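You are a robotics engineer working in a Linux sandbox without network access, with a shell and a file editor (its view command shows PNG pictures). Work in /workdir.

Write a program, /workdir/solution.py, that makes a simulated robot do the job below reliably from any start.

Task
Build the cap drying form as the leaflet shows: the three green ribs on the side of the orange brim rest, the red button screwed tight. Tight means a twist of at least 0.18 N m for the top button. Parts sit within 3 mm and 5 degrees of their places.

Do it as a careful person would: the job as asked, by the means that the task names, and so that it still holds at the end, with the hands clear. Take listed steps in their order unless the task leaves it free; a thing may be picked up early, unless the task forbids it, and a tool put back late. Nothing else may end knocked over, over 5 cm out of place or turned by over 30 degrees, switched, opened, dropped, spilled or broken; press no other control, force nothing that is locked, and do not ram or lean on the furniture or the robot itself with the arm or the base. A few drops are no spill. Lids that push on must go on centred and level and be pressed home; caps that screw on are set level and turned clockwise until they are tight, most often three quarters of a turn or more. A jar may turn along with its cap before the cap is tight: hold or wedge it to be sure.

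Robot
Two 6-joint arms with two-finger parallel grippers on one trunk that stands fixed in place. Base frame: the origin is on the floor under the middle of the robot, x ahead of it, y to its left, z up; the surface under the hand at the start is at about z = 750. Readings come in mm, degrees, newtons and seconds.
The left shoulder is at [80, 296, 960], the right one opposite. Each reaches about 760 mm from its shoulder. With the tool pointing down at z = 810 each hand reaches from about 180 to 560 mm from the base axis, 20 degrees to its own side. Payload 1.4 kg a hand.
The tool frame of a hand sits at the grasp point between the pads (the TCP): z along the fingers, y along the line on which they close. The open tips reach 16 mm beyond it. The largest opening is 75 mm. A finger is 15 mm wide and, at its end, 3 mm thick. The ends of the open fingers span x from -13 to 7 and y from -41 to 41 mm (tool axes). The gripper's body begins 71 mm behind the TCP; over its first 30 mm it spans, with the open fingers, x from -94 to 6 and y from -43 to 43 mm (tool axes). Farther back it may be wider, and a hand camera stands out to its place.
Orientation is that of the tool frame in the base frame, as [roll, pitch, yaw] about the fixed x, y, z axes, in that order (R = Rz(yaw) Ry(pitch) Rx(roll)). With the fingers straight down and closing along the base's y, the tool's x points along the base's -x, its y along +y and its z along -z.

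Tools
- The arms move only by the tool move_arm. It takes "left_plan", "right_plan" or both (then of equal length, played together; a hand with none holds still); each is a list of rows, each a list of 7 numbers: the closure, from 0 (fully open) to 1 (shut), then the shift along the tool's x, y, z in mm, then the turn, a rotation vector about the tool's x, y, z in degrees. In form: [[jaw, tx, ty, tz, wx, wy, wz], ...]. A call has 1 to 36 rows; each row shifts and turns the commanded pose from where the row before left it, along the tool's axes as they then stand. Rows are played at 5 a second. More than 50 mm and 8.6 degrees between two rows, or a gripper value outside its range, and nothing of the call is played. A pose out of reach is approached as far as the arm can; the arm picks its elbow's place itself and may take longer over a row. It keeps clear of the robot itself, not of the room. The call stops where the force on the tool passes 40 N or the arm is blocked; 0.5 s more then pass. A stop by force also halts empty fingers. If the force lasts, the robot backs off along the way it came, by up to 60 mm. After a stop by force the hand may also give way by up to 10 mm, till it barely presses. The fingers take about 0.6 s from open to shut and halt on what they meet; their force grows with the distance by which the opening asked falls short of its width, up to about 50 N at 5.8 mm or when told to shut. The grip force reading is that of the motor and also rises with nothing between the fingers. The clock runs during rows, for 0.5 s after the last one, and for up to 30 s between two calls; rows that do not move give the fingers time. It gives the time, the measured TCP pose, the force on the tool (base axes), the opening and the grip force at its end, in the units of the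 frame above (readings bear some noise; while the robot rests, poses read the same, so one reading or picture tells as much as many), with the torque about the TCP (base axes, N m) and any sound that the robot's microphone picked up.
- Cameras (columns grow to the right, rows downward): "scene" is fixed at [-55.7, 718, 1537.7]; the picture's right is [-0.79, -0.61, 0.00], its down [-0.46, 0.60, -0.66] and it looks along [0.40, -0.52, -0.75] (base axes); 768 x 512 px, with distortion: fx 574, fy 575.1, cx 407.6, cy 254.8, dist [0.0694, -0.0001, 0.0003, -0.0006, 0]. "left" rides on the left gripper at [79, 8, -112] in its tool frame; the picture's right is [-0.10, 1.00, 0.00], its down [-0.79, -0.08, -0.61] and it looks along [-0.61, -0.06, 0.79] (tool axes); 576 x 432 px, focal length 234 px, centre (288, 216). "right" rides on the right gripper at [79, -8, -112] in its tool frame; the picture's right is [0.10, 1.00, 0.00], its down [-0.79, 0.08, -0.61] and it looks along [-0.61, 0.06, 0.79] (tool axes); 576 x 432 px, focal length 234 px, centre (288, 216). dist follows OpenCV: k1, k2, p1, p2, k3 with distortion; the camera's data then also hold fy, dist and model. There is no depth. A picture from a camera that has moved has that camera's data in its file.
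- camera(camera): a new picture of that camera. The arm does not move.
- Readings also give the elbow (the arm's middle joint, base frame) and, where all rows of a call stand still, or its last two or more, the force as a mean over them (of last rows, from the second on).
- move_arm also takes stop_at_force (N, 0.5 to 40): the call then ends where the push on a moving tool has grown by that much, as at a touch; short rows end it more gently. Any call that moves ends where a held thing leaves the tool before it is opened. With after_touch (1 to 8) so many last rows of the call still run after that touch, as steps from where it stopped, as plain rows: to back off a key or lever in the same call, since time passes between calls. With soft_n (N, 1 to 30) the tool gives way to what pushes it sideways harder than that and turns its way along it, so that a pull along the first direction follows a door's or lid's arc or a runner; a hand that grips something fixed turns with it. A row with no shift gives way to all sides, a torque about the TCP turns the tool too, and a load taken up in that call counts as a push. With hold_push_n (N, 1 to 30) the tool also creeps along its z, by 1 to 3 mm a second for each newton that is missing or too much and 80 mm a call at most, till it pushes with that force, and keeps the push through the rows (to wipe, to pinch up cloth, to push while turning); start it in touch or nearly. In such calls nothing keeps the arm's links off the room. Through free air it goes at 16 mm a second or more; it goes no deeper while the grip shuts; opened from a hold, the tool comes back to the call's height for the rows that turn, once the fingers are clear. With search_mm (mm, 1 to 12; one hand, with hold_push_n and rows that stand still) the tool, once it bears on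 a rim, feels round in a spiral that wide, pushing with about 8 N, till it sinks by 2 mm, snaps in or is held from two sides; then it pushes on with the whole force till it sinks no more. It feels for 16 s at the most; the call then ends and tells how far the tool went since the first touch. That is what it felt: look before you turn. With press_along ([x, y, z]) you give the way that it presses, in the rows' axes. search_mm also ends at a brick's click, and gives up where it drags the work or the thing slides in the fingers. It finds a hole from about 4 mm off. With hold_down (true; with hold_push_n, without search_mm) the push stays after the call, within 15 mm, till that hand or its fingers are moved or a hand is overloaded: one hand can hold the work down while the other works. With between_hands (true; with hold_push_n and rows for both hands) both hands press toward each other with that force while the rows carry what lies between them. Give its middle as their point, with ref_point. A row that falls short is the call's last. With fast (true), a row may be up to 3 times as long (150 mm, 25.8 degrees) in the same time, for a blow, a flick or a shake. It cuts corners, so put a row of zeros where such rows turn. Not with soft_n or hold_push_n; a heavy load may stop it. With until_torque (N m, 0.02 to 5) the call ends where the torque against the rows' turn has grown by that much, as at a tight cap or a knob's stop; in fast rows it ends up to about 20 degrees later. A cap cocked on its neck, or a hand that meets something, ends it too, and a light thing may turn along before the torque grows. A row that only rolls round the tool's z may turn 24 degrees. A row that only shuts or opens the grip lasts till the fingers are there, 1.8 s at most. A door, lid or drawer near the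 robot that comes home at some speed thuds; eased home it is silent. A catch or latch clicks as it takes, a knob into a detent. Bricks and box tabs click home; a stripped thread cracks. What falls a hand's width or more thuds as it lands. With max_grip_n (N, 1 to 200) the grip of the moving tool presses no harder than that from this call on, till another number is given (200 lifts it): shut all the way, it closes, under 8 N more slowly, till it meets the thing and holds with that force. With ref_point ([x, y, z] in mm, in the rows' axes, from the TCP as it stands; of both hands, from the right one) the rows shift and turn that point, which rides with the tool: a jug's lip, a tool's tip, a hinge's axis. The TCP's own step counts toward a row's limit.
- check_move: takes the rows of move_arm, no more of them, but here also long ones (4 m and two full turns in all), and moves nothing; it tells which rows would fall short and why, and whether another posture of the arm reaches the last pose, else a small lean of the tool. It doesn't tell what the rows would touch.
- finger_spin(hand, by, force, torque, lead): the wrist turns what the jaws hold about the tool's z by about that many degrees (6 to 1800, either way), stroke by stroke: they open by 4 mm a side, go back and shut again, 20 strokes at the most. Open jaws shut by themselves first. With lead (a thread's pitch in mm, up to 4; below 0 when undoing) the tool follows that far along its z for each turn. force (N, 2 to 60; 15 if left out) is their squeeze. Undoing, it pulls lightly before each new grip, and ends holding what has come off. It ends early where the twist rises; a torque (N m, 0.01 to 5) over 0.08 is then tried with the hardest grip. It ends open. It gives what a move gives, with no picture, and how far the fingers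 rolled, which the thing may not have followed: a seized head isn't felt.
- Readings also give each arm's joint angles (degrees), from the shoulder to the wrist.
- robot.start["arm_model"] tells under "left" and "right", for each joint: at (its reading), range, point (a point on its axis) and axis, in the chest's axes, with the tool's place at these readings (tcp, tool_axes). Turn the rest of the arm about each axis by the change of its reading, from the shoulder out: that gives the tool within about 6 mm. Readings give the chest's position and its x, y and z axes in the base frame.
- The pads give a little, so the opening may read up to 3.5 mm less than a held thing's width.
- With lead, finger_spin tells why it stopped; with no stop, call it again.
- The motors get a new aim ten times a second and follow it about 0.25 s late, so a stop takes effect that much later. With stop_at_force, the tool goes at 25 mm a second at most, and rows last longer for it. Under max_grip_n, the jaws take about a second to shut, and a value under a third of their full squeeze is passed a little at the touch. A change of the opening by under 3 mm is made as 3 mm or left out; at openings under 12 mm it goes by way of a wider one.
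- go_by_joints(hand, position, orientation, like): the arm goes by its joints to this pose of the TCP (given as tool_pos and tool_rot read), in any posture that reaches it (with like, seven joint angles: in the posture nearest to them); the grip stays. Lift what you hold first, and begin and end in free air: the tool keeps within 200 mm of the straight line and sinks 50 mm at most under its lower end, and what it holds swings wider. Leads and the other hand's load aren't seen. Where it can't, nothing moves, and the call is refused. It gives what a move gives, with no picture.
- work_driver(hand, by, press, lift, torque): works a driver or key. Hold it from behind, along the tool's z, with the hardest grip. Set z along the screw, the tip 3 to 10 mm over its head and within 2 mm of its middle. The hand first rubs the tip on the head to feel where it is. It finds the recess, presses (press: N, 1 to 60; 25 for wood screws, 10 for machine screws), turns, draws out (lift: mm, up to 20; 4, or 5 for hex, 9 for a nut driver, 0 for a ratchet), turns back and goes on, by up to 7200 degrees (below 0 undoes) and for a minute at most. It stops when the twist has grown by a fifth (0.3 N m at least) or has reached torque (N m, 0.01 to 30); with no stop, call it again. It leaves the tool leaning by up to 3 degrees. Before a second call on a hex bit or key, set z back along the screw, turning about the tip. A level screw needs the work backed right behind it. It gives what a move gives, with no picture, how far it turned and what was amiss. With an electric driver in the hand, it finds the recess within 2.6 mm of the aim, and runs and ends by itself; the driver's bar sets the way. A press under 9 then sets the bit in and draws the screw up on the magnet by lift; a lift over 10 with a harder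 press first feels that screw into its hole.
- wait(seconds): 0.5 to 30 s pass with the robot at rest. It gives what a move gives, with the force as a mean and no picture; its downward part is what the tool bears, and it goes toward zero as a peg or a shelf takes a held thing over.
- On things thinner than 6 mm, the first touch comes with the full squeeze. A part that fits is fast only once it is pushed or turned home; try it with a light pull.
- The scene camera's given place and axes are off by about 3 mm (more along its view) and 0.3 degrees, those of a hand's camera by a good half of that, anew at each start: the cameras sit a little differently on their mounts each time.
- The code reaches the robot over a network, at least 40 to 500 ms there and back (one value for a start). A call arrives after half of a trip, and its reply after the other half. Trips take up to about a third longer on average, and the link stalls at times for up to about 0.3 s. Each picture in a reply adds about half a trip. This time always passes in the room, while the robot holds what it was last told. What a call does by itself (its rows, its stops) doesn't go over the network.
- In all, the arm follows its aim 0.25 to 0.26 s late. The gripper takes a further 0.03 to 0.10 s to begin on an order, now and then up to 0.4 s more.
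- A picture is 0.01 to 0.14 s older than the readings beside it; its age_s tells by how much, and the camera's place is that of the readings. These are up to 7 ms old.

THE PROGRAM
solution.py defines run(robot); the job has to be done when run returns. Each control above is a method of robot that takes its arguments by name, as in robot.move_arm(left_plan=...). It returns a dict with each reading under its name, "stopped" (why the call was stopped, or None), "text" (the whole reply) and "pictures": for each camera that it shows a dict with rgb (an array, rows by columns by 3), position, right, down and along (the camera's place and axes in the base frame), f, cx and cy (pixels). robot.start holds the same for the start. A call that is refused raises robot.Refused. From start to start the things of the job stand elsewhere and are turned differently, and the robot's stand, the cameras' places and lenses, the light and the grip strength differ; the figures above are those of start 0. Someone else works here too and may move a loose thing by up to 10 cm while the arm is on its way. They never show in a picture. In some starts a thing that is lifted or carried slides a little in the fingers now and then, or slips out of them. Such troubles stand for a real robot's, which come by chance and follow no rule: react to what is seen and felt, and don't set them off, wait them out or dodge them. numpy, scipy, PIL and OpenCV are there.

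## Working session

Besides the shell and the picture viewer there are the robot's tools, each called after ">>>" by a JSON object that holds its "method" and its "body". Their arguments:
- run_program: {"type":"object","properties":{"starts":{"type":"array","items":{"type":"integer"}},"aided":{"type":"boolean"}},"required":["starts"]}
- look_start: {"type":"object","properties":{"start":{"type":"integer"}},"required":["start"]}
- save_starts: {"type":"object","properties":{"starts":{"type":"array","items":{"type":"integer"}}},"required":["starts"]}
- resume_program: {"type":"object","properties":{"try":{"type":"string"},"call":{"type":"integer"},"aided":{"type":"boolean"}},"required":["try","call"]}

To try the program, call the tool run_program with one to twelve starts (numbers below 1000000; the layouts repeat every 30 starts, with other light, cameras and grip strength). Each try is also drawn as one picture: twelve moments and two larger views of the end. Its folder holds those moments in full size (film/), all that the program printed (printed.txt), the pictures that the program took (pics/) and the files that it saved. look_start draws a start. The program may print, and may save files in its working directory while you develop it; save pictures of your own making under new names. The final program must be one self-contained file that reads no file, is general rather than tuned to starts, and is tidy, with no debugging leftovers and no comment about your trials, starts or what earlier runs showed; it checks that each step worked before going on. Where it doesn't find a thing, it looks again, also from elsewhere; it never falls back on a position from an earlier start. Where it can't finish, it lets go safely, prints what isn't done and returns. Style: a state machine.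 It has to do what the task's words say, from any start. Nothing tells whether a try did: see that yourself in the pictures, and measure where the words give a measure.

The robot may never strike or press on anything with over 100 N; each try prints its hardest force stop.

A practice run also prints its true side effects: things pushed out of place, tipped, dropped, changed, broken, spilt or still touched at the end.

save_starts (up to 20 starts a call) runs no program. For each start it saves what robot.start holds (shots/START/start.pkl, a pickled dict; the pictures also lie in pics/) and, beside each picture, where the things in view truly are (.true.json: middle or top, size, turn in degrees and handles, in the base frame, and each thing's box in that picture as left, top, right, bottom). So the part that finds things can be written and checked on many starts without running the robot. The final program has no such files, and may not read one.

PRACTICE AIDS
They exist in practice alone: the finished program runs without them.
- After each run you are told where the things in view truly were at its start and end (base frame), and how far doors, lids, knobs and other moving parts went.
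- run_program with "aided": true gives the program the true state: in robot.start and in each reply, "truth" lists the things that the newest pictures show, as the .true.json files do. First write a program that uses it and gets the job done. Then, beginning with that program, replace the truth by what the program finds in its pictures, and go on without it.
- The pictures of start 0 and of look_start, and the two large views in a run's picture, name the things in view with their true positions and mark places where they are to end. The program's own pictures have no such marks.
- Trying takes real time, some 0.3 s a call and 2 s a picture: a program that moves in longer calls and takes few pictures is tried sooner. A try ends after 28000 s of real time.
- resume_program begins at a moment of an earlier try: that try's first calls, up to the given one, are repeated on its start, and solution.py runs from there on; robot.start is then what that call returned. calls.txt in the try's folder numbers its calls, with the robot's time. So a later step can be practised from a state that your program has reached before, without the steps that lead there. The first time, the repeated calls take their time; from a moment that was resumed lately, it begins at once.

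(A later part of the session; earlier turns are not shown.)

```bash
cd /workdir; cat src/00_head.py src/10_math.py src/20_shapes.py
```

```text
"""Builds the cap drying form."""
import math

import cv2
import numpy as np
from scipy.spatial import ConvexHull
from scipy.spatial.transform import Rotation

# ---------------------------------------------------------------- frames and kinematics

SIDE = {'left': 1, 'right': -1}
OTHER = {'left': 'right', 'right': 'left'}
JOINT_LO = np.array([-148., -88, 24, -88, 2, -118])
JOINT_HI = np.array([173., 118, 175, 88, 178, 118])
FLIP = np.diag([-1., 1, -1, 1])
FOREARM, FOREARM_BEND = np.hypot(245, 60), np.degrees(np.arctan2(60, 245))


def turn(i, j, deg):
    c, s = math.cos(math.radians(deg)), math.sin(math.radians(deg))
    T = np.eye(4)
    T[i, i], T[i, j], T[j, i], T[j, j] = c, -s, s, c
    return T


def rx(deg):
    return turn(1, 2, deg)


def ry(deg):
    return turn(2, 0, deg)


def rz(deg):
    return turn(0, 1, deg)


def tr(*p):
    T = np.eye(4)
    T[:3, 3] = p[0] if len(p) == 1 else p
    return T


def inv(T):
    out = np.eye(4)
    out[:3, :3] = T[:3, :3].T
    out[:3, 3] = -T[:3, :3].T @ T[:3, 3]
    return out


def apply(T, points):
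    return np.asarray(points, float) @ T[:3, :3].T + T[:3, 3]


def to_vec(T):
    """A pose as shift (mm) and rotation vector (degrees)."""
    return np.r_[T[:3, 3], Rotation.from_matrix(T[:3, :3]).as_rotvec(degrees=True)]


def from_vec(v):
    T = tr(v[:3])
    T[:3, :3] = cv2.Rodrigues(np.radians(np.asarray(v[3:], float)))[0]
    return T


def blend(A, B, share):
    T = A @ from_vec(np.r_[0, 0, 0, to_vec(inv(A) @ B)[3:] * share])
    T[:3, 3] = A[:3, 3] + share * (B[:3, 3] - A[:3, 3])
    return T


def wrap(deg, period=360):
    return (deg + period / 2) % period - period / 2


def heading(v):
    return math.degrees(math.atan2(v[1], v[0]))


def yaw(T):
    return heading(T[:3, 0])


def lean(T):
    return math.degrees(math.acos(min(1.0, T[2, 2])))


def unit(deg):
    return np.array([math.cos(math.radians(deg)), math.sin(math.radians(deg)), 0])


def tool(position, azimuth, tilt):
    """Tool pose with level jaws; the fingers point down, tilted forward towards the azimuth."""
    return tr(position) @ rz(azimuth) @ ry(-tilt) @ FLIP


def arm_base(hand):
    return np.array([60., 300 * SIDE[hand], 960])


def bearing(hand, point):
    return heading(np.asarray(point)[:2] - arm_base(hand)[:2])


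def chain(hand, q):
    """Frames of the six joints (each turns about its JOINT_AXES axis) and of the tool."""
    s = SIDE[hand]
    frames = [tr(arm_base(hand)) @ rz(-s * q[0])]
    for link in (tr(20, 0, 0) @ ry(q[1]), tr(0, 0, 264) @ ry(q[2] - 90), tr(245, 0, 60) @ ry(q[3] - 90),
                 tr(0, 0, -74) @ rx(s * (q[4] - 90)), rz(s * q[5]), tr(-44, 0, -166.3) @ FLIP):
        frames.append(frames[-1] @ link)
    return frames


def joint_axes(hand, frames):
    s = SIDE[hand]
    return np.array([sign * F[:3, k] for F, k, sign in zip(frames, (2, 1, 1, 1, 0, 2), (-s, 1, 1, 1, s, s))])


def fk(hand, q):
    return chain(hand, q)[-1]


def ik(hand, T):
    """Joint angles (elbow up) for a tool pose, or None if the pose lies beyond the arm's length."""
    s = SIDE[hand]
    wrist = T[:3, 3] - 166.3 * T[:3, 2] - 44 * T[:3, 0] - arm_base(hand)
    azimuth = heading(wrist)
    M = rz(-azimuth) @ T @ FLIP
    pitch = math.atan2(M[0, 2], M[2, 2])
    r = math.hypot(wrist[0], wrist[1]) - 20 + 74 * math.sin(pitch)
    z = wrist[2] + 74 * math.cos(pitch)
    c = (r * r + z * z - 264 ** 2 - FOREARM ** 2) / (2 * 264 * FOREARM)
    if abs(c) > 1:
        return None
    bend = math.acos(c)
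    shoulder = math.degrees(math.atan2(r, z) - math.atan2(FOREARM * math.sin(bend), 264 + FOREARM * c))
    elbow = math.degrees(bend) + FOREARM_BEND
    swing = math.degrees(math.asin(np.clip(-M[1, 2], -1, 1)))
    return np.array([-s * azimuth, shoulder, elbow, math.degrees(pitch) - shoulder - elbow + 180,
                     90 + s * swing, s * math.degrees(math.atan2(M[1, 0], M[1, 1]))])


def joint_margin(q):
    return -99.0 if q is None else float(min((q - JOINT_LO).min(), (JOINT_HI - q).min()))


def read_pose(reply, hand):
    T = tr(reply[hand + '_tool_pos'])
    T[:3, :3] = Rotation.from_euler('xyz', reply[hand + '_tool_rot'], degrees=True).as_matrix()
    return T


# ---------------------------------------------------------------- shapes

def circle(r, n=40):
    a = np.arange(n) * 2 * np.pi / n
    return r * np.c_[np.cos(a), np.sin(a)]


def rectangle(x0, x1, y0, y1):
    return np.array([[x0, y0], [x1, y0], [x1, y1], [x0, y1]], float)


def square(side):
    return rectangle(-side / 2, side / 2, -side / 2, side / 2)


def at_height(outline, z):
    return np.c_[outline, np.full(len(outline), float(z))]


def box(x0, x1, y0, y1, z0, z1):
    return np.vstack([at_height(rectangle(x0, x1, y0, y1), z) for z in (z0, z1)])


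def rod(r, z0, z1, n=16):
    return np.vstack([at_height(circle(r, n), z) for z in (z0, z1)])


def normalised(v):
    return v / np.maximum(np.linalg.norm(v, axis=-1, keepdims=True), 1e-9)


class Solid:
    """A convex body, kept as its planes."""

    def __init__(self, corners):
        hull = ConvexHull(corners)
        self.corners = np.asarray(corners, float)[hull.vertices]
        self.planes = np.unique(np.round(hull.equations, 5), axis=0)
        self.centre = (self.corners.min(0) + self.corners.max(0)) / 2
        self.radius = np.linalg.norm(self.corners - self.centre, axis=1).max()

    def hides(self, eye, points, grow):
        """Which points are hidden from the eye by this body, grown by so many millimetres."""
        ray = points - eye
        t = np.clip(ray @ (self.centre - eye) / (ray * ray).sum(1), 0, 1)
        out = np.linalg.norm(eye + t[:, None] * ray - self.centre, axis=1) < self.radius + max(grow, 0)
        if out.any():
            start = self.planes[:, :3] @ eye + self.planes[:, 3] - grow
            rate = ray[out] @ self.planes[:, :3].T
            rate[np.abs(rate) < 1e-9] = 1e-9
            t = -start / rate
            out[out] = np.where(rate < 0, t, 0).max(1).clip(0) < np.where(rate > 0, t, 1).min(1).clip(None, 1)
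        return out

    def distance(self, points):
        """A lower bound of the points' distances from the body; negative inside it."""
        return (points @ self.planes[:, :3].T + self.planes[:, 3]).max(1)


class Shape:
    """What a thing looks like (points on its edges) and what room it takes (convex solids)."""

    def __init__(self):
        self.solids, self.rows = [], []

    def solid(self, corners):
        self.solids.append(Solid(corners))
        return self

    def loft(self, rings, paint, place=np.eye(4), hole=False, use=None, sides=True, creases=True, step=2.5):
        """Adds the edges of the surface through anticlockwise rings, listed from the bottom up."""
        rings = np.array([apply(place, ring) for ring in rings])
        ahead = np.roll(rings, -1, axis=1)
        walls = normalised(np.cross(ahead[:-1] - rings[:-1], rings[1:] - rings[:-1])) * (-1 if hole else 1)
        cap = np.tile(place[:3, 2], (1, rings.shape[1], 1))
        faces = np.concatenate([-cap, walls, cap])
        edges = [(rings[k], ahead[k], faces[k], faces[k + 1]) for k in (range(len(rings)) if use is None else use)]
        if sides:
            edges += [(rings[k], rings[k + 1], np.roll(walls[k], 1, axis=0), walls[k]) for k in range(len(walls))]
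        for a, b, first, second in (edge for group in edges for edge in zip(*group)):
            length = np.linalg.norm(b - a)
            n = int(length / step + 0.61) or 1
            sharp = creases and first @ second < 0.8
            for t in (np.arange(n) + 0.5) / n:
                self.rows.append(np.r_[a + t * (b - a), (b - a) / length, first, second, sharp, hole,
                                       PAINTS.index(paint), length / n])
        return self

    def prism(self, outline, z0, z1, paint, **options):
        return self.loft([at_height(outline, z0), at_height(outline, z1)], paint, **options)

    def lathe(self, profile, paint, n=40, **options):
        return self.loft([at_height(circle(r, n), z) for r, z in profile], paint, **options)

    def done(self):
        rows = np.array(self.rows).reshape(-1, 16)
        self.points, self.along, self.first, self.second = (rows[:, k:k + 3] for k in (0, 3, 6, 9))
        self.sharp, self.hole = rows[:, 12] > 0, rows[:, 13] > 0
        self.paint, self.length = rows[:, 14].astype(int), rows[:, 15]
        return self
```

```bash
cd /workdir; cat src/30_picture.py src/40_world.py
```

```text
# ---------------------------------------------------------------- pictures

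def tone(rgb):
    """Log brightness, redness and blueness of colours that are given relative to the table's."""
    r, g, b = np.moveaxis(np.log(np.maximum(rgb, 0) + 0.045), -1, 0)
    return np.stack([(r + g + b) / 3, r - g, b - g], -1)


def likeness(tones, low, high, soft):
    """How well tones lie in a paint's range: 1 inside, falling off outside."""
    off = np.maximum(np.maximum(low - tones, tones - high), 0) / soft
    return np.exp(-0.5 * (off * off).sum(-1))


class Picture:
    def __init__(self, name, data):
        self.name = name
        self.raw = np.asarray(data['rgb'], np.float32)
        self.size = np.array(self.raw.shape[1::-1])
        self.focal = np.array([data['f'], data.get('fy', data['f'])], float)
        self.centre = np.array([data['cx'], data['cy']], float) - 0.5
        self.dist = np.asarray(data.get('dist', np.zeros(5)), float)
        u, _, v = np.linalg.svd(np.array([data['right'], data['down'], data['along']], float).T)
        self.given = tr(data['position'])
        self.given[:3, :3] = u @ v
        self.balance(np.full(3, 85.0))

    def balance(self, table_colour):
        self.rgb = cv2.GaussianBlur(self.raw, (0, 0), 0.5) / np.float32(table_colour)
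        self.masks = {}

    def project(self, X):
        """Pixels of points in the camera's frame."""
        p = X[..., :2] / np.maximum(X[..., 2:], 1.0)
        if self.dist.any():
            k1, k2, p1, p2, k3 = self.dist
            x, y = p[..., 0], p[..., 1]
            r = np.minimum(x * x + y * y, 2.0)
            gain = 1 + r * (k1 + r * (k2 + r * k3))
            p = np.stack([x * gain + 2 * p1 * x * y + p2 * (r + 2 * x * x),
                          y * gain + p1 * (r + 2 * y * y) + 2 * p2 * x * y], -1)
        return p * self.focal + self.centre

    def ray(self, pixel):
        p = (np.asarray(pixel, float) - self.centre) / self.focal
        if self.dist.any():
            p = cv2.undistortPoints(p.reshape(1, 1, 2), np.eye(3), self.dist).ravel()
        return np.r_[p, 1.0]

    def inside(self, pixels, margin=4):
        return ((pixels >= margin) & (pixels < self.size - margin)).all(-1)

    def sample(self, image, pixels):
        flat = np.float32(pixels).reshape(len(pixels), -1, 2)
        out = cv2.remap(image, flat, None, cv2.INTER_LINEAR, borderMode=cv2.BORDER_REPLICATE)
        return out.reshape(pixels.shape[:-1] + image.shape[2:])

    def mask(self, paint):
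        if paint not in self.masks:
            if 'tones' not in self.masks:
                self.masks['tones'] = tone(cv2.GaussianBlur(self.rgb, (0, 0), 0.7))
            self.masks[paint] = np.float32(likeness(self.masks['tones'], *np.float32(PAINT_RANGE[paint])))
        return self.masks[paint]

    def slopes(self, paint):
        """Gradient of the paint's mask, blurred so that a coarse search doesn't step over an edge."""
        if (paint, 'slopes') not in self.masks:
            mask = cv2.GaussianBlur(self.mask(paint), (0, 0), 1.2)
            self.masks[paint, 'slopes'] = np.dstack(np.gradient(mask)[::-1]) * np.float32(4)
        return self.masks[paint, 'slopes']

    def best_shift(self, edges, reach):
        """The shift in the picture that lays the edges best on the outline of their paint, and its score."""
        paint = np.bincount(edges.paint).argmax()
        pick = np.flatnonzero((edges.paint == paint) & edges.bounding)
        if len(pick) < 6:
            return np.zeros(2), 0.0
        pick = pick[::len(pick) // 120 + 1]
        steps = np.arange(-reach, reach + 1, 2.0)
        shifts = np.stack(np.meshgrid(steps, steps), -1).reshape(-1, 2)
        slopes = self.sample(self.slopes(paint), edges.pixel[pick, None] + shifts)
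        score = np.clip(-(slopes * edges.normal[pick, None]).sum(-1), -0.3, 0.8).mean(0)
        best = (score * (1 - 0.15 * (shifts ** 2).sum(1) / reach ** 2)).argmax()
        return shifts[best], score[best]

    def measure(self, edges, shift, spread):
        """For each model edge point: the offset along its normal of the likeliest edge, and how good that is."""
        count = int(min(2.5 * spread, 8) * 2) + 5
        offsets = np.arange(-count, count + 1) / 2
        across = edges.normal[:, None, None] * offsets[:, None, None]
        lengthwise = (edges.normal[:, ::-1] * [1, -1])[:, None, None] * np.array([-1., 0, 1])[:, None]
        colours = self.sample(self.rgb, (edges.pixel + shift)[:, None, None] + across + lengthwise).mean(2)
        change = colours[:, 2:] - colours[:, :-2]
        grey = change.mean(-1)
        size = np.sqrt(grey ** 2 + 3 * ((change - grey[..., None]) ** 2).mean(-1))
        before, here, after = size[:, 2:-4], size[:, 3:-3], size[:, 4:-2]
        inner, outer = colours[:, :-8], colours[:, 8:]
        contrast = np.linalg.norm(inner - outer, axis=-1) / (0.3 + (inner + outer).mean(-1))
        low, high, soft = np.moveaxis(PAINT_RANGE[edges.paint][:, :, None], 1, 0)
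        own, beyond = likeness(tone(inner), low, high, soft), likeness(tone(outer), low, high, soft)
        coloured = (edges.bounding & (edges.paint != PAINTS.index('metal')))[:, None]
        quality = ((1 - np.exp(-(contrast / 0.12) ** 2)) * (1 - np.exp(-(here / 0.03) ** 2))
                   * np.where(coloured, (0.1 + 0.9 * own) * (1 - 0.6 * beyond), 0.7)
                   * ((here >= before) & (here > after)))
        offsets = offsets[4:-4]
        strength = np.sqrt(here / (here.max(1, keepdims=True) + 1e-6))
        best = (quality * strength * np.exp(-0.5 * (offsets / spread) ** 2)).argmax(1)
        rows = np.arange(len(best))
        a, b, c = before[rows, best], here[rows, best], after[rows, best]
        fine = np.clip(0.25 * (a - c) / np.minimum(a - 2 * b + c, -1e-6), -0.3, 0.3)
        return offsets[best] + fine + edges.normal @ shift, quality[rows, best]


# ---------------------------------------------------------------- the estimate of the world

def spatial(T):
    """Maps a small local shift and turn (mm, degrees) of the frame T to a twist about the origin."""
    R, G = T[:3, :3], np.zeros((6, 6))
    G[:3, :3] = R
    G[3:, 3:] = np.radians(R)
    G[:3, 3:] = np.cross(T[:3, 3], G[3:, 3:].T).T
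    return G


class Edges:
    """The points of a thing's edges that a camera should see."""


class World:
    """Kalman filter over the things' poses, the arms' errors and the cameras' mounts."""

    def __init__(self, reply):
        self.block, self.x, self.P = {}, np.zeros(0), np.zeros((0, 0))
        self.parent, self.base = {}, {}
        self.joints, self.width, self.mount, self.table_colour = {}, {}, {}, {}
        self.add('scene', [2.5, 2.5, 5, 0.25, 0.25, 0.25])
        for hand in SIDE:
            self.add(hand + ' arm', ARM_SPREAD)
            self.add(hand + ' drift', DRIFT_SPREAD)
            self.add(hand + ' mount', [1.2, 1.2, 1.2, 0.15, 0.15, 0.15])
            self.mount[hand] = inv(read_pose(reply, hand)) @ Picture(hand, reply['pictures'][hand]).given
        self.follow(reply)

    def add(self, name, spread):
        """Starts a part of the state afresh."""
        if name not in self.block:
            n, m = len(self.x), len(spread)
            self.block[name] = slice(n, n + m)
            self.x, self.P = np.pad(self.x, (0, m)), np.pad(self.P, (0, m))
        b = self.block[name]
        self.x[b], self.P[b, :], self.P[:, b] = 0, 0, 0
        self.P[b, b] = np.diag(np.square(spread, dtype=float))

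    def loosen(self, name, spread):
        b = self.block[name]
        self.P[b, b] += np.diag(np.square(spread, dtype=float))

    def put(self, name, pose, spread, parent=None):
        """Sets where a thing is believed to be, and what it moves with."""
        self.parent[name] = parent
        self.base[name] = pose if parent is None else inv(self.pose(parent)) @ pose
        self.add(name, spread)

    def forget(self, name):
        self.parent.pop(name, None)

    def follow(self, reply):
        """Takes in new readings. The part of a hand's error that its model misses fades as it travels."""
        for hand in SIDE:
            q = ik(hand, read_pose(reply, hand))
            if q is None:
                q = np.array(reply[hand + '_joint angles'])[[0, 1, 3, 4, 5, 6]]
            if hand in self.joints:
                keep, b = math.exp(-np.linalg.norm(q - self.joints[hand]) / DRIFT_LENGTH), self.block[hand + ' drift']
                self.x[b] *= keep
                self.P[b, :] *= keep
                self.P[:, b] *= keep
                self.loosen(hand + ' drift', DRIFT_SPREAD * math.sqrt(1 - keep * keep))
            self.joints[hand], self.width[hand] = q, reply[hand + '_gripper_width']

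    def true_chain(self, hand, q):
        return chain(hand, q + error_terms(hand, q) @ self.x[self.block[hand + ' arm']])

    def true_tool(self, hand, q):
        return self.true_chain(hand, q)[-1] @ from_vec(self.x[self.block[hand + ' drift']])

    def pose(self, name):
        if name in SIDE:
            return self.true_tool(name, self.joints[name])
        T = self.base[name] @ from_vec(self.x[self.block[name]])
        return T if self.parent[name] is None else self.pose(self.parent[name]) @ T

    def twists(self, name):
        """How the named frame moves with the state."""
        if name in SIDE:
            G, frames = np.zeros((6, len(self.x))), self.true_chain(name, self.joints[name])
            axes = np.radians(joint_axes(name, frames))
            per_joint = np.c_[np.cross([F[:3, 3] for F in frames[:6]], axes), axes].T
            G[:, self.block[name + ' arm']] = per_joint @ error_terms(name, self.joints[name])
            G[:, self.block[name + ' drift']] = spatial(frames[-1])
            return G
        G = np.zeros((6, len(self.x))) if self.parent[name] is None else self.twists(self.parent[name])
        G[:, self.block[name]] += spatial(self.pose(name))
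        return G

    def camera(self, picture):
        """The camera's pose, and how it moves with the state."""
        if picture.name in SIDE:
            b, G = self.block[picture.name + ' mount'], self.twists(picture.name)
            C = self.pose(picture.name) @ self.mount[picture.name] @ from_vec(self.x[b])
        else:
            b, G = self.block['scene'], np.zeros((6, len(self.x)))
            C = picture.given @ from_vec(self.x[b])
        G[:, b] += spatial(C)
        return C, G

    def doubt(self, name, other):
        """Standard deviations of a frame's pose (its own axes) relative to another."""
        G = np.linalg.solve(spatial(self.pose(name)), self.twists(name) - self.twists(other))
        return np.sqrt(np.einsum('ij,jk,ik->i', G, self.P, G).clip(0))

    def occluders(self):
        """(name, pose, solid, margin) of all that can hide something."""
        out = []
        for name in self.parent:
            T = self.pose(name)
            out += [(name, T, solid, -0.4) for solid in shape_of(name).solids]
        for hand in SIDE:
            frames = self.true_chain(hand, self.joints[hand])
            out += [(hand, T, solid, 2.0) for T, solid in hand_solids(hand, self.pose(hand), self.width[hand])]
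            out += [(hand, frames[k], solid, 3.0) for k, solid in LINK_SOLIDS]
        return out

    def edges(self, name, picture, C, occluders, pose=None):
        shape, T = shape_of(name), self.pose(name) if pose is None else pose
        sight = normalised(apply(inv(T), C[:3, 3]) - shape.points)
        first, second = (shape.first * sight).sum(1), (shape.second * sight).sum(1)
        outline = (first > 0) != (second > 0)
        pick = np.flatnonzero(outline | (shape.sharp & (first > 0) & (second > 0)))
        local = inv(C) @ T
        X = apply(local, shape.points[pick])
        pixel = picture.project(X)
        tangent = picture.project(X + 0.1 * shape.along[pick] @ local[:3, :3].T) - pixel
        span = np.linalg.norm(tangent, axis=1) * 10 * shape.length[pick]
        keep = (X[:, 2] > 25) & picture.inside(pixel) & (np.diff(np.floor(np.cumsum(span) / 2.5), prepend=0) > 0)
        pick, X, pixel, tangent = pick[keep], X[keep], pixel[keep], tangent[keep]
        world, shown = apply(C, X), np.ones(len(X), bool)
        for owner, F, solid, margin in occluders:
            if owner == name and pose is not None:
                continue
            back = inv(F)
            eye = apply(back, C[:3, 3])
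            if shown.any() and (owner != picture.name or solid.distance(eye[None])[0] > 5):
                shown[shown] = ~solid.hides(eye, apply(back, world[shown]), margin)
        if pose is not None:
            for solid in shape.solids:
                shown &= ~solid.hides(apply(inv(T), C[:3, 3]), shape.points[pick], -0.4)
        edges = Edges()
        pick, X, edges.pixel, edges.world = pick[shown], X[shown], pixel[shown], world[shown]
        normal = normalised(tangent[shown][:, ::-1] * [1, -1])
        rim = np.where((np.abs(shape.first[pick, 2]) < 0.5)[:, None], shape.first[pick], shape.second[pick])
        outward = np.where(shape.hole[pick, None], rim, shape.first[pick] + shape.second[pick])
        bulge = picture.project(X + 0.1 * outward @ local[:3, :3].T) - edges.pixel
        edges.normal = normal * np.where((bulge * normal).sum(1) < 0, -1, 1)[:, None]
        edges.index, edges.paint, edges.bounding = pick, shape.paint[pick], (outline | shape.hole)[pick]
        weighted = edges.normal * picture.focal / X[:, 2:]
        edges.pull = np.c_[weighted, -(weighted * X[:, :2]).sum(1) / X[:, 2]] @ C[:3, :3].T
        edges.jacobian = np.c_[edges.pull, np.cross(edges.world, edges.pull)]
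        return edges

    def pixel_doubt(self, edges, G):
        return math.sqrt(np.einsum('ij,jk,ik->i', edges.jacobian, G @ self.P @ G.T, edges.jacobian).max())

    def match(self, picture, name, reach=None):
        """Fits a thing to the picture and updates the estimate if it fits. Returns the share of its edges found,
        or None if too little of it is in view."""
        occluders, start, score = self.occluders(), self.x.copy(), 0.0
        C, camera = self.camera(picture)
        edges = self.edges(name, picture, C, occluders)
        if len(edges.index) < MIN_EDGE_POINTS:
            return None
        doubt, shift = self.pixel_doubt(edges, self.twists(name) - camera), np.zeros(2)
        reach = reach or min(3 * doubt, 45)
        if reach > 3:
            shift = picture.best_shift(edges, 2 * math.ceil(reach / 2))[0]
        for spread in (3.0, 2.0, 1.5, 1.0, 1.0) if doubt > 2.5 else (1.5, 1.0, 1.0):
            offset, quality = picture.measure(edges, shift, spread)
            G = self.twists(name) - camera
            J = np.c_[edges.jacobian, edges.bounding]
            target = offset + edges.jacobian @ G @ (self.x - start)
            miss = offset - edges.normal @ shift
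            PG = self.P @ G.T
            prior = np.pad(G @ PG, (0, 1))
            prior[6, 6] = EDGE_BIAS ** 2
            for scale in (spread, 0.5 * spread, 0.4 * spread):
                weight = quality / (1 + (miss / scale) ** 2) ** 2
                weight = weight / EDGE_NOISE ** 2 / (1 + weight.sum() / EDGE_COUNT)
                H = J.T @ (weight[:, None] * J)
                gain = np.linalg.solve(np.eye(7) + H @ prior, np.c_[H, J.T @ (weight * target)])
                miss = target - J @ prior @ gain[:, 7]
            score = float((np.minimum(quality / 0.3, 1) * np.exp(-0.5 * (miss / 0.8) ** 2)).mean())
            self.x = start + PG @ gain[:6, 7]
            self.surprise = math.sqrt(max(gain[:6, 7] @ prior[:6, :6] @ gain[:6, 7], 0))
            self.last = edges, miss, weight
            C, camera = self.camera(picture)
            edges, shift = self.edges(name, picture, C, self.occluders()), np.zeros(2)
            if len(edges.index) < MIN_EDGE_POINTS:
                score = 0.0
                break
        if score < GOOD_FIT or self.surprise > MAX_SURPRISE:
            self.x = start
            return min(score, GOOD_FIT - 0.01)
        self.P = self.P - PG @ gain[:6, :6] @ PG.T
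        self.P = (self.P + self.P.T) / 2
        return score
```

```bash
cd /workdir; cat exp/geo.py exp/ov.py exp/t1.py exp/base.py exp/mont.py
```

```text
PAINTS=['any','wood','slate','metal','black','orange','blue','white','green','yellow','red']
G=dict(foot_r=75,foot_h=14,foot_c=3,sh=210,stud_r=4,
 sl_r=13.5,sl_hole=10,co_r=15.5,co_hole=10,co_h=16,sl_h=50,di_r=26,di_h=10,di_hole=5,bu_r=14,bu_h=18,bu_r2=11.5,bu_h2=14.5,
 pl_r=89,pl_t=12,s0=47,s1=78,sw=6.5,hub=27,pl_h=36,hole=13.2,
 bhub=27,bh=26,bt=5,bx0=14,bw0=12,bx1=133,bw1=56,bx2=139,lip0=18,lip1=34,
 r_in=14,r_top=92,r_k=62,r_b=39,r_out=85,r1=84,r2=80,r3=73,r4=62,r5=48,r6=32,tab0=47.5,tab1=77.5,tab_h=11,rib_t=6,
 bl=162.5,bw=100,hl=26,hw=8,hh=21,rowx=50,rowy=142.5,rmid=49.5,rz=20)
UPRIGHT=rx(90)
def make(G):
    g=type('g',(),G);S={}
    S['foot']=(Shape().lathe([(g.foot_r,0),(g.foot_r,g.foot_h-g.foot_c),(g.foot_r-g.foot_c,g.foot_h)],'slate',n=96,creases=False,step=5)
      .prism(square(12),g.foot_h,g.sh,'metal',use=[1],creases=False).lathe([(g.stud_r,g.sh),(g.stud_r,225)],'metal',n=24,use=[])
      .solid(rod(g.foot_r-1,0,g.foot_h,24)).solid(box(-6,6,-6,6,g.foot_h,g.sh)).solid(rod(4,g.sh,227,8)).done())
    for n,r,h,hole,paint in (('sleeve',g.sl_r,g.sl_h,g.sl_hole,'black'),('collar',g.co_r,g.co_h,g.co_hole,'blue'),('disc',g.di_r,g.di_h,g.di_hole,'white')):
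        S[n]=Shape().lathe([(r,0),(r,h)],paint,creases=False).lathe([(hole,0),(hole,h)],paint,n=20,hole=True,sides=False,creases=False).solid(rod(r,0,h)).done()
    S['button']=Shape().lathe([(g.bu_r,0),(g.bu_r,g.bu_h2),(g.bu_r2,g.bu_h)],'red',creases=False).solid(rod(g.bu_r-.5,0,g.bu_h-2)).done()
    s=Shape().lathe([(g.pl_r,0),(g.pl_r,g.pl_t)],'white',n=120,step=5,creases=False)
    for k in range(8): s.prism(rectangle(g.s0,g.s1,-g.sw/2,g.sw/2),0,g.pl_t,'white',place=rz(45*k),hole=True,sides=False,use=[1])
    s.prism(square(g.hub),g.pl_t,g.pl_h,'white',use=[1],creases=False).prism(square(g.hole),0,g.pl_h,'white',hole=True,sides=False,use=[1])
    S['plate']=s.solid(rod(g.pl_r,0,g.pl_t,32)).solid(box(-g.hub/2,g.hub/2,-g.hub/2,g.hub/2,g.pl_t,g.pl_h)).done()
    blade=np.array([[g.bx0,-g.bw0],[g.bx1,-g.bw1],[g.bx1,g.bw1],[g.bx0,g.bw0]])
    ys=np.linspace(1,-1,9);lip=np.vstack([[[-g.bw1,0],[g.bw1,0]],np.c_[g.bw1*ys,g.lip1-(g.lip1-g.lip0)*ys**2]]);LP=rz(90)@rx(90)
    s=Shape().prism(square(g.bhub),0,g.bh,'orange',creases=False).prism(square(g.hole),0,g.bh,'orange',hole=True,sides=False,use=[1]).prism(blade,0,g.bt,'orange',creases=False,step=4).prism(lip,g.bx1,g.bx2,'orange',place=LP,creases=False,step=4)
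    S['brim']=s.solid(box(-g.bhub/2,g.bhub/2,-g.bhub/2,g.bhub/2,0,g.bh)).solid(np.vstack([at_height(blade,0),at_height(blade,g.bt)])).solid(apply(LP,np.vstack([at_height(lip,g.bx1),at_height(lip,g.bx2)]))).done()
    from scipy.interpolate import CubicSpline
    ang=np.array([0,12,24,36,48,60,72]);
    ell=lambda a:np.c_[85*np.cos(np.radians(a)),93*np.sin(np.radians(a))]
    dr=CubicSpline(ang,[g.r_out-85,g.r1-84,g.r2-80,g.r3-73,g.r4-62,g.r5-48,g.r6-32]);a=np.arange(0,76,6.)
    arc=ell(a)+dr(a)[:,None]*np.c_[np.cos(np.radians(a)),np.sin(np.radians(a))]
    prof=np.vstack([arc,[[g.r_in,g.r_top],[g.r_in,g.r_k],[g.r_b,0]]]);tab=rectangle(g.tab0,g.tab1,-g.tab_h,0);t=g.rib_t/2
    for n in('green','yellow'):
        S[n]=(Shape().prism(prof,-t,t,n,place=UPRIGHT,creases=False).prism(tab,-t+.3,t-.3,n,place=UPRIGHT,creases=False)
          .solid(apply(UPRIGHT,np.vstack([at_height(prof,-t),at_height(prof,t)]))).solid(box(g.tab0,g.tab1,-t+.3,t-.3,-g.tab_h,2)).done())
    S['plate board']=Shape().prism(rectangle(-g.bw,g.bw,-g.bl,g.bl),0,8,'wood',creases=False,step=8).solid(box(-g.bw,g.bw,-g.bl,g.bl,0,8)).done()
    s=Shape().prism(rectangle(-g.bw,g.bw,-g.bl,g.bl),0,8,'wood',creases=False,step=8).solid(box(-g.bw,g.bw,-g.bl,g.bl,0,8))
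    for i in range(8):
        x,y=(-g.rowx if i<4 else g.rowx)+12,-g.rowy+45*(i%4);s.solid(box(x-g.hl,x+g.hl,y-g.hw,y+g.hw,8,g.hh-1))
    S['rib board']=s.done()
    return S
PAINT_RANGE=np.array([
 [[-9,-9,-9],[9,9,9],[1,1,1]],
 [[-0.8,0.07,-0.52],[0.25,0.25,-0.22],[.25,.05,.06]],
 [[-1.3,-0.17,-0.09],[-0.42,-0.04,0.06],[.1,.04,.05]],
 [[-9,-9,-9],[9,9,9],[1,1,1]],
 [[-3,-0.12,-0.2],[-0.9,0.1,0.05],[.15,.08,.1]],
 [[-1.3,0.4,-1.5],[0.2,0.85,-0.5],[.3,.07,.1]],
 [[-1.5,-0.7,0.2],[0.1,-0.15,0.7],[.3,.08,.06]],
 [[0.18,-0.07,-0.17],[1.5,0.04,-0.03],[.07,.04,.04]],
 [[-1.7,-0.8,-0.8],[0.0,-0.22,-0.25],[.3,.06,.08]],
 [[-1.5,0.0,-1.9],[0.2,0.24,-0.72],[.3,.06,.1]],
 [[-1.5,0.7,-0.35],[0.1,1.5,0.1],[.3,.12,.08]]])
def finger(s):
    return Solid(np.array([[7,0,16],[-9,0,16],[7,3,16],[-9,3,16],[8,0,-70],[-55,0,-70],[-55,0,-45],[8,26,-70],[-55,22,-70],[8,26,-58]])*[1,s,1])
FINGERS={s:[finger(s),Solid(box(-96,8,0,20,-72,-54)*[1,s,1])] for s in(1,-1)}
PALM=[Solid(box(-94,8,-46,46,-101,-70)),Solid(rod(31,-170,-101)+[-44,0,0]),Solid(box(-96,-70,-18,18,-128,-101))]
def hand_solids(hand,T,width):
    out=[(T@tr(0,s*width/2,0),f) for s in(1,-1) for f in FINGERS[s]]+[(T,p) for p in PALM]
    return out+[(T@tr(0,8*SIDE[hand],0),p) for p in CAMERA]
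CAMERA=[Solid(box(-14,14,-14,14,-14,14)@ry(-37.6)[:3,:3].T+[88,0,-124]),Solid(box(-16,85,-6,6,-132,-118))]
LINK_SOLIDS=[(1,Solid(box(-32,32,-36,36,-30,290))),(2,Solid(np.vstack([box(-40,50,-40,40,-30,90),box(200,280,-32,32,25,95)]))),(3,Solid(box(-35,85,-32,32,-105,25)))]
SHAPES=make(G)
def shape_of(n): return SHAPES[n] if n in SHAPES else SHAPES[n.split()[0]]
ARM_SPREAD=np.zeros(6);DRIFT_SPREAD=np.array([6,6,6,3,3,3.]);DRIFT_LENGTH=30
def error_terms(h,q): return np.eye(6)
MIN_EDGE_POINTS=12;EDGE_BIAS=0.15;EDGE_NOISE=0.4;EDGE_COUNT=40;GOOD_FIT=0.4;MAX_SURPRISE=8
import sys;sys.path.insert(0,'/workdir/exp')
import pickle,json
from mont import *
for f in ('src/00_head.py','src/10_math.py','src/20_shapes.py','exp/geo.py'): exec(open('/workdir/'+f).read())
np.set_printoptions(precision=2,suppress=True,linewidth=200)
from base import camT,proj
for f in ('src/30_picture.py','src/40_world.py'): exec(open('/workdir/'+f).read())
NAMES={'form foot':'foot','long sleeve':'sleeve','short collar':'collar','crown disc':'disc','top button':'button','band plate':'plate','brim rest':'brim','green rib':'green','yellow rib':'yellow','rib board':'rib board','plate board':'plate board'}
def truth_poses(tt):
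    out={};k=0
    for t in tt:
        n=NAMES.get(t['name'])
        if n is None or t['tilt']: continue
        T=tr(t['centre'][0],t['centre'][1],t['foot_top_z'][0])@rz(t['yaw'])
        if n in('green','yellow'): T=T@tr(-G['rmid'],0,G['tab_h']+1);n=f'{n} {k}';k+=1
        if n=='brim': T=T@rz(-90)@tr(-62.5,0,0)
        out[n]=T
    return out
def set_table(w,pic):
    C=w.camera(pic)[0];f=w.pose('foot')[:3,3];P=np.array([[x,y,750] for x in np.arange(f[0]-100,f[0]+150,10) for y in np.arange(f[1]-110,f[1]+110,10) if np.hypot(x-f[0],y-f[1])>90]);sh=np.ones(len(P),bool)
    for o,F,s,m in w.occluders():
        e=apply(inv(F),C[:3,3])
        if s.distance(e[None])[0]>5: sh&=~s.hides(e,apply(inv(F),P),4)
    px=pic.project(apply(inv(C),P));sh&=pic.inside(px)
    return np.median(pic.sample(pic.raw,px[sh][:,None])[:,0],0) if sh.sum()>10 else None
def draw(w,pic,names,f=2,solids=False):
    im=cv2.resize(bright(pic.raw),None,fx=f,fy=f,interpolation=cv2.INTER_CUBIC);C=w.camera(pic)[0];oc=w.occluders()
    for n in names:
        e=w.edges(n,pic,C,oc)
        if len(e.index)==0: continue
        off,q=pic.measure(e,np.zeros(2),1.0)
        for p,o,qq in zip(e.pixel,off,q):
            cv2.circle(im,tuple(np.int32(((p+.5)*f-.5)*8)),8,(0,255,0) if abs(o)<.8 and qq>.2 else (255,0,0),-1,cv2.LINE_AA,3)
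    if solids:
        for o,F,s,m in oc:
            X=apply(inv(C)@F,s.corners)
            if o in SIDE and X[:,2].min()>10: cv2.polylines(im,[cv2.convexHull(np.int32((pic.project(X)+.5)*f))],True,(0,255,255),1)
    return im
exec(open('/workdir/exp/ov.py').read())
import time
ims=[]
for s,cam in ((0,'left'),(4,'right'),(8,'left'),(12,'left')):
    d=pickle.load(open(f'/workdir/shots/{s}/start.pkl','rb'))
    tt=json.load(open(f'/workdir/shots/{s}/pics/000_scene.true.json'))['things']
    w=World(d)
    for n,T in truth_poses(tt).items(): w.put(n,T,[.4,.4,.2,.2,.2,.4])
    pic=Picture(cam,d['pictures'][cam]);pic.balance(set_table(w,pic))
    t=time.time();sc={}
    for n in sorted(w.parent,key=lambda n:['foot','plate','brim','rib board'].index(n) if n in['foot','plate','brim','rib board'] else 9): sc[n]=w.match(pic,n)
    print(time.time()-t,{k:v and round(v,2) for k,v in sc.items()},w.x[w.block[cam+' drift']])
    ims.append(draw(w,pic,list(w.parent),2,True)[40:700,150:1100])
mont(ims,2,'/workdir/v/a.png')
import numpy as np, time, pickle, cv2
from scipy.spatial.transform import Rotation as Rot
np.set_printoptions(precision=2,suppress=True,linewidth=200)
SIDE={'left':1,'right':-1}
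LO=np.array([-148,-88,2,-88,2,-118.]);HI=np.array([173,118,175,88,178,118.])
def rx(d):
    c,s=np.cos(np.radians(d)),np.sin(np.radians(d));T=np.eye(4);T[1:3,1:3]=[[c,-s],[s,c]];return T
def ry(d):
    c,s=np.cos(np.radians(d)),np.sin(np.radians(d));T=np.eye(4);T[0,0]=T[2,2]=c;T[0,2]=s;T[2,0]=-s;return T
def rz(d):
    c,s=np.cos(np.radians(d)),np.sin(np.radians(d));T=np.eye(4);T[:2,:2]=[[c,-s],[s,c]];return T
def tr(x,y=None,z=None):
    T=np.eye(4);T[:3,3]=x if y is None else (x,y,z);return T
def inv(T):
    o=np.eye(4);o[:3,:3]=T[:3,:3].T;o[:3,3]=-T[:3,:3].T@T[:3,3];return o
FLIP=np.diag([-1.,1,-1,1])
def fk(h,q):
    s=SIDE[h]
    return tr(60,300*s,960)@rz(-s*q[0])@tr(20,0,0)@ry(q[1])@tr(0,0,264)@ry(q[2]-90)@tr(245,0,60)@ry(q[3]-90)@tr(0,0,-74)@rx(s*(q[4]-90))@rz(s*q[5])@tr(-44,0,-166.3)@FLIP
L2=np.hypot(245,60);A2=np.degrees(np.arctan2(60,245))
def ik(h,T):
    s=SIDE[h]
    W=T[:3,3]-166.3*T[:3,2]-44*T[:3,0]-[60,300*s,960]
    az=np.degrees(np.arctan2(W[1],W[0]))
    M=(rz(-az)@T@FLIP)[:3,:3]
    pitch=np.degrees(np.arctan2(M[0,2],M[2,2]));r6=np.degrees(np.arcsin(np.clip(-M[1,2],-1,1)));r7=np.degrees(np.arctan2(M[1,0],M[1,1]))
    r=np.hypot(W[0],W[1])-20+74*np.sin(np.radians(pitch));z=W[2]+74*np.cos(np.radians(pitch))
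    d=np.hypot(r,z);c=(d*d-264**2-L2**2)/(2*264*L2)
    if abs(c)>1: return None
    bend=np.arccos(c)
    q2=np.degrees(np.arctan2(r,z)-np.arctan2(L2*np.sin(bend),264+L2*np.cos(bend)))
    q4=np.degrees(bend)+A2
    return np.array([-s*az,q2,q4,pitch-q2-q4+180,90+s*r6,s*r7])
def ok(q,m=0): return q is not None and (q>=LO+m).all() and (q<=HI-m).all() and q[2]>A2+10
def tool(p,az=0,tilt=0):
    return tr(p)@rz(az)@ry(-tilt)@FLIP
def pose(r,h):
    T=tr(r[h+'_tool_pos']);T[:3,:3]=Rot.from_euler('xyz',r[h+'_tool_rot'],degrees=True).as_matrix();return T
def rvec(T): return Rot.from_matrix(T[:3,:3]).as_rotvec(degrees=True)
def vec6(T): return np.r_[T[:3,3],rvec(T)]
def mat6(v):
    T=tr(v[:3]);T[:3,:3]=Rot.from_rotvec(v[3:],degrees=True).as_matrix();return T
class R:
    def __init__(s,robot):
        s.rb=robot;s.r=robot.start;s.cmd={h:pose(s.r,h) for h in SIDE};s.jaw={h:0. for h in SIDE};s.log=[];s.pics=[]
    def T(s,h): return pose(s.r,h)
    def q(s,h): return np.array(s.r[h+'_joint angles'])[[0,1,3,4,5,6]]
    def play(s,h,poses,jaw=None,**k):
        if jaw is not None: s.jaw[h]=jaw
        rows=[];c=s.cmd[h]
        for P in poses:
            rows.append([s.jaw[h]]+[float(x) for x in vec6(inv(c)@P)]);c=P
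        for i in range(0,len(rows),36):
            s.r=s.rb.move_arm(**{h+'_plan':rows[i:i+36]},**k)
            if s.r['stopped']:
                print('STOP',s.r['stopped']);c=s.T(h);break
        s.cmd[h]=c
        s.log.append((h,c,{k:v for k,v in s.r.items() if k not in('pictures','truth')}))
        return s.r
    def line(s,h,T,step=30,turn=7,**k):
        A=s.cmd[h];w=rvec(inv(A)@T);n=int(max(1,np.ceil(np.linalg.norm(T[:3,3]-A[:3,3])/step),np.ceil(np.linalg.norm(w)/turn)))
        ps=[]
        for i in range(1,n+1):
            P=A@mat6(np.r_[0,0,0,w*i/n]);P[:3,3]=A[:3,3]+(T[:3,3]-A[:3,3])*i/n;ps.append(P)
        bad=[i for i,P in enumerate(ps) if not ok(ik(h,P))]
        if bad: print('UNREACHABLE',h,bad,n,ik(h,ps[bad[-1]]))
        return s.play(h,ps,**k)
    def grip(s,h,jaw,n=2,**k): return s.play(h,[s.cmd[h]]*n,jaw=jaw,**k)
    def sync(s,h):
        T=s.cmd[h]
        s.r=s.rb.go_by_joints(hand=h,position=T[:3,3].tolist(),orientation=Rot.from_matrix(T[:3,:3]).as_euler('xyz',degrees=True).tolist())
    def pic(s,c,tag=''):
        r=s.rb.camera(camera=c);p=r['pictures'][c]
        s.pics.append(dict(cam=c,tag=tag,pic=p,truth=r.get('truth'),r={k:v for k,v in s.r.items() if k not in('pictures','truth')}));s.truth=r.get('truth');return p
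    def save(s): pickle.dump(dict(log=s.log,pics=s.pics),open('log.pkl','wb'))
def find(truth,name,i=0): return [t for t in truth if t['name']==name][i]
def camT(p):
    T=np.eye(4);T[:3,0]=p['right'];T[:3,1]=p['down'];T[:3,2]=p['along'];T[:3,3]=p['position']
    u,_,v=np.linalg.svd(T[:3,:3]);T[:3,:3]=u@v;return T
def proj(p,P,C=None):
    C=camT(p) if C is None else C
    X=(np.asarray(P,float)-C[:3,3])@C[:3,:3];x=X[...,0]/X[...,2];y=X[...,1]/X[...,2]
    if 'dist' in p:
        k1,k2,p1,p2,k3=p['dist'];r=x*x+y*y;g=1+k1*r+k2*r*r+k3*r**3
        x,y=x*g+2*p1*x*y+p2*(r+2*x*x),y*g+p1*(r+2*y*y)+2*p2*x*y
    return np.stack([p['f']*x+p['cx'],p.get('fy',p['f'])*y+p['cy']],-1)
import cv2, numpy as np
def bright(im):
    im=im.astype(np.float32);return np.clip(255*(im/np.percentile(im,99.5))**0.75,0,255).astype(np.uint8)
def mont(ims,cols,path,labels=None):
    h=max(i.shape[0] for i in ims);w=max(i.shape[1] for i in ims);rows=(len(ims)+cols-1)//cols
    o=np.zeros((rows*h,cols*w,3),np.uint8)
    for k,i in enumerate(ims):
        y,x=k//cols*h,k%cols*w;o[y:y+i.shape[0],x:x+i.shape[1]]=i
        if labels: cv2.putText(o,str(labels[k]),(x+4,y+16),0,0.55,(255,255,0),1)
    cv2.imwrite(path,o[:,:,::-1])
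def crop(im,x0,y0,x1,y1,f): return cv2.resize(im[y0:y1,x0:x1],None,fx=f,fy=f,interpolation=cv2.INTER_CUBIC)
```

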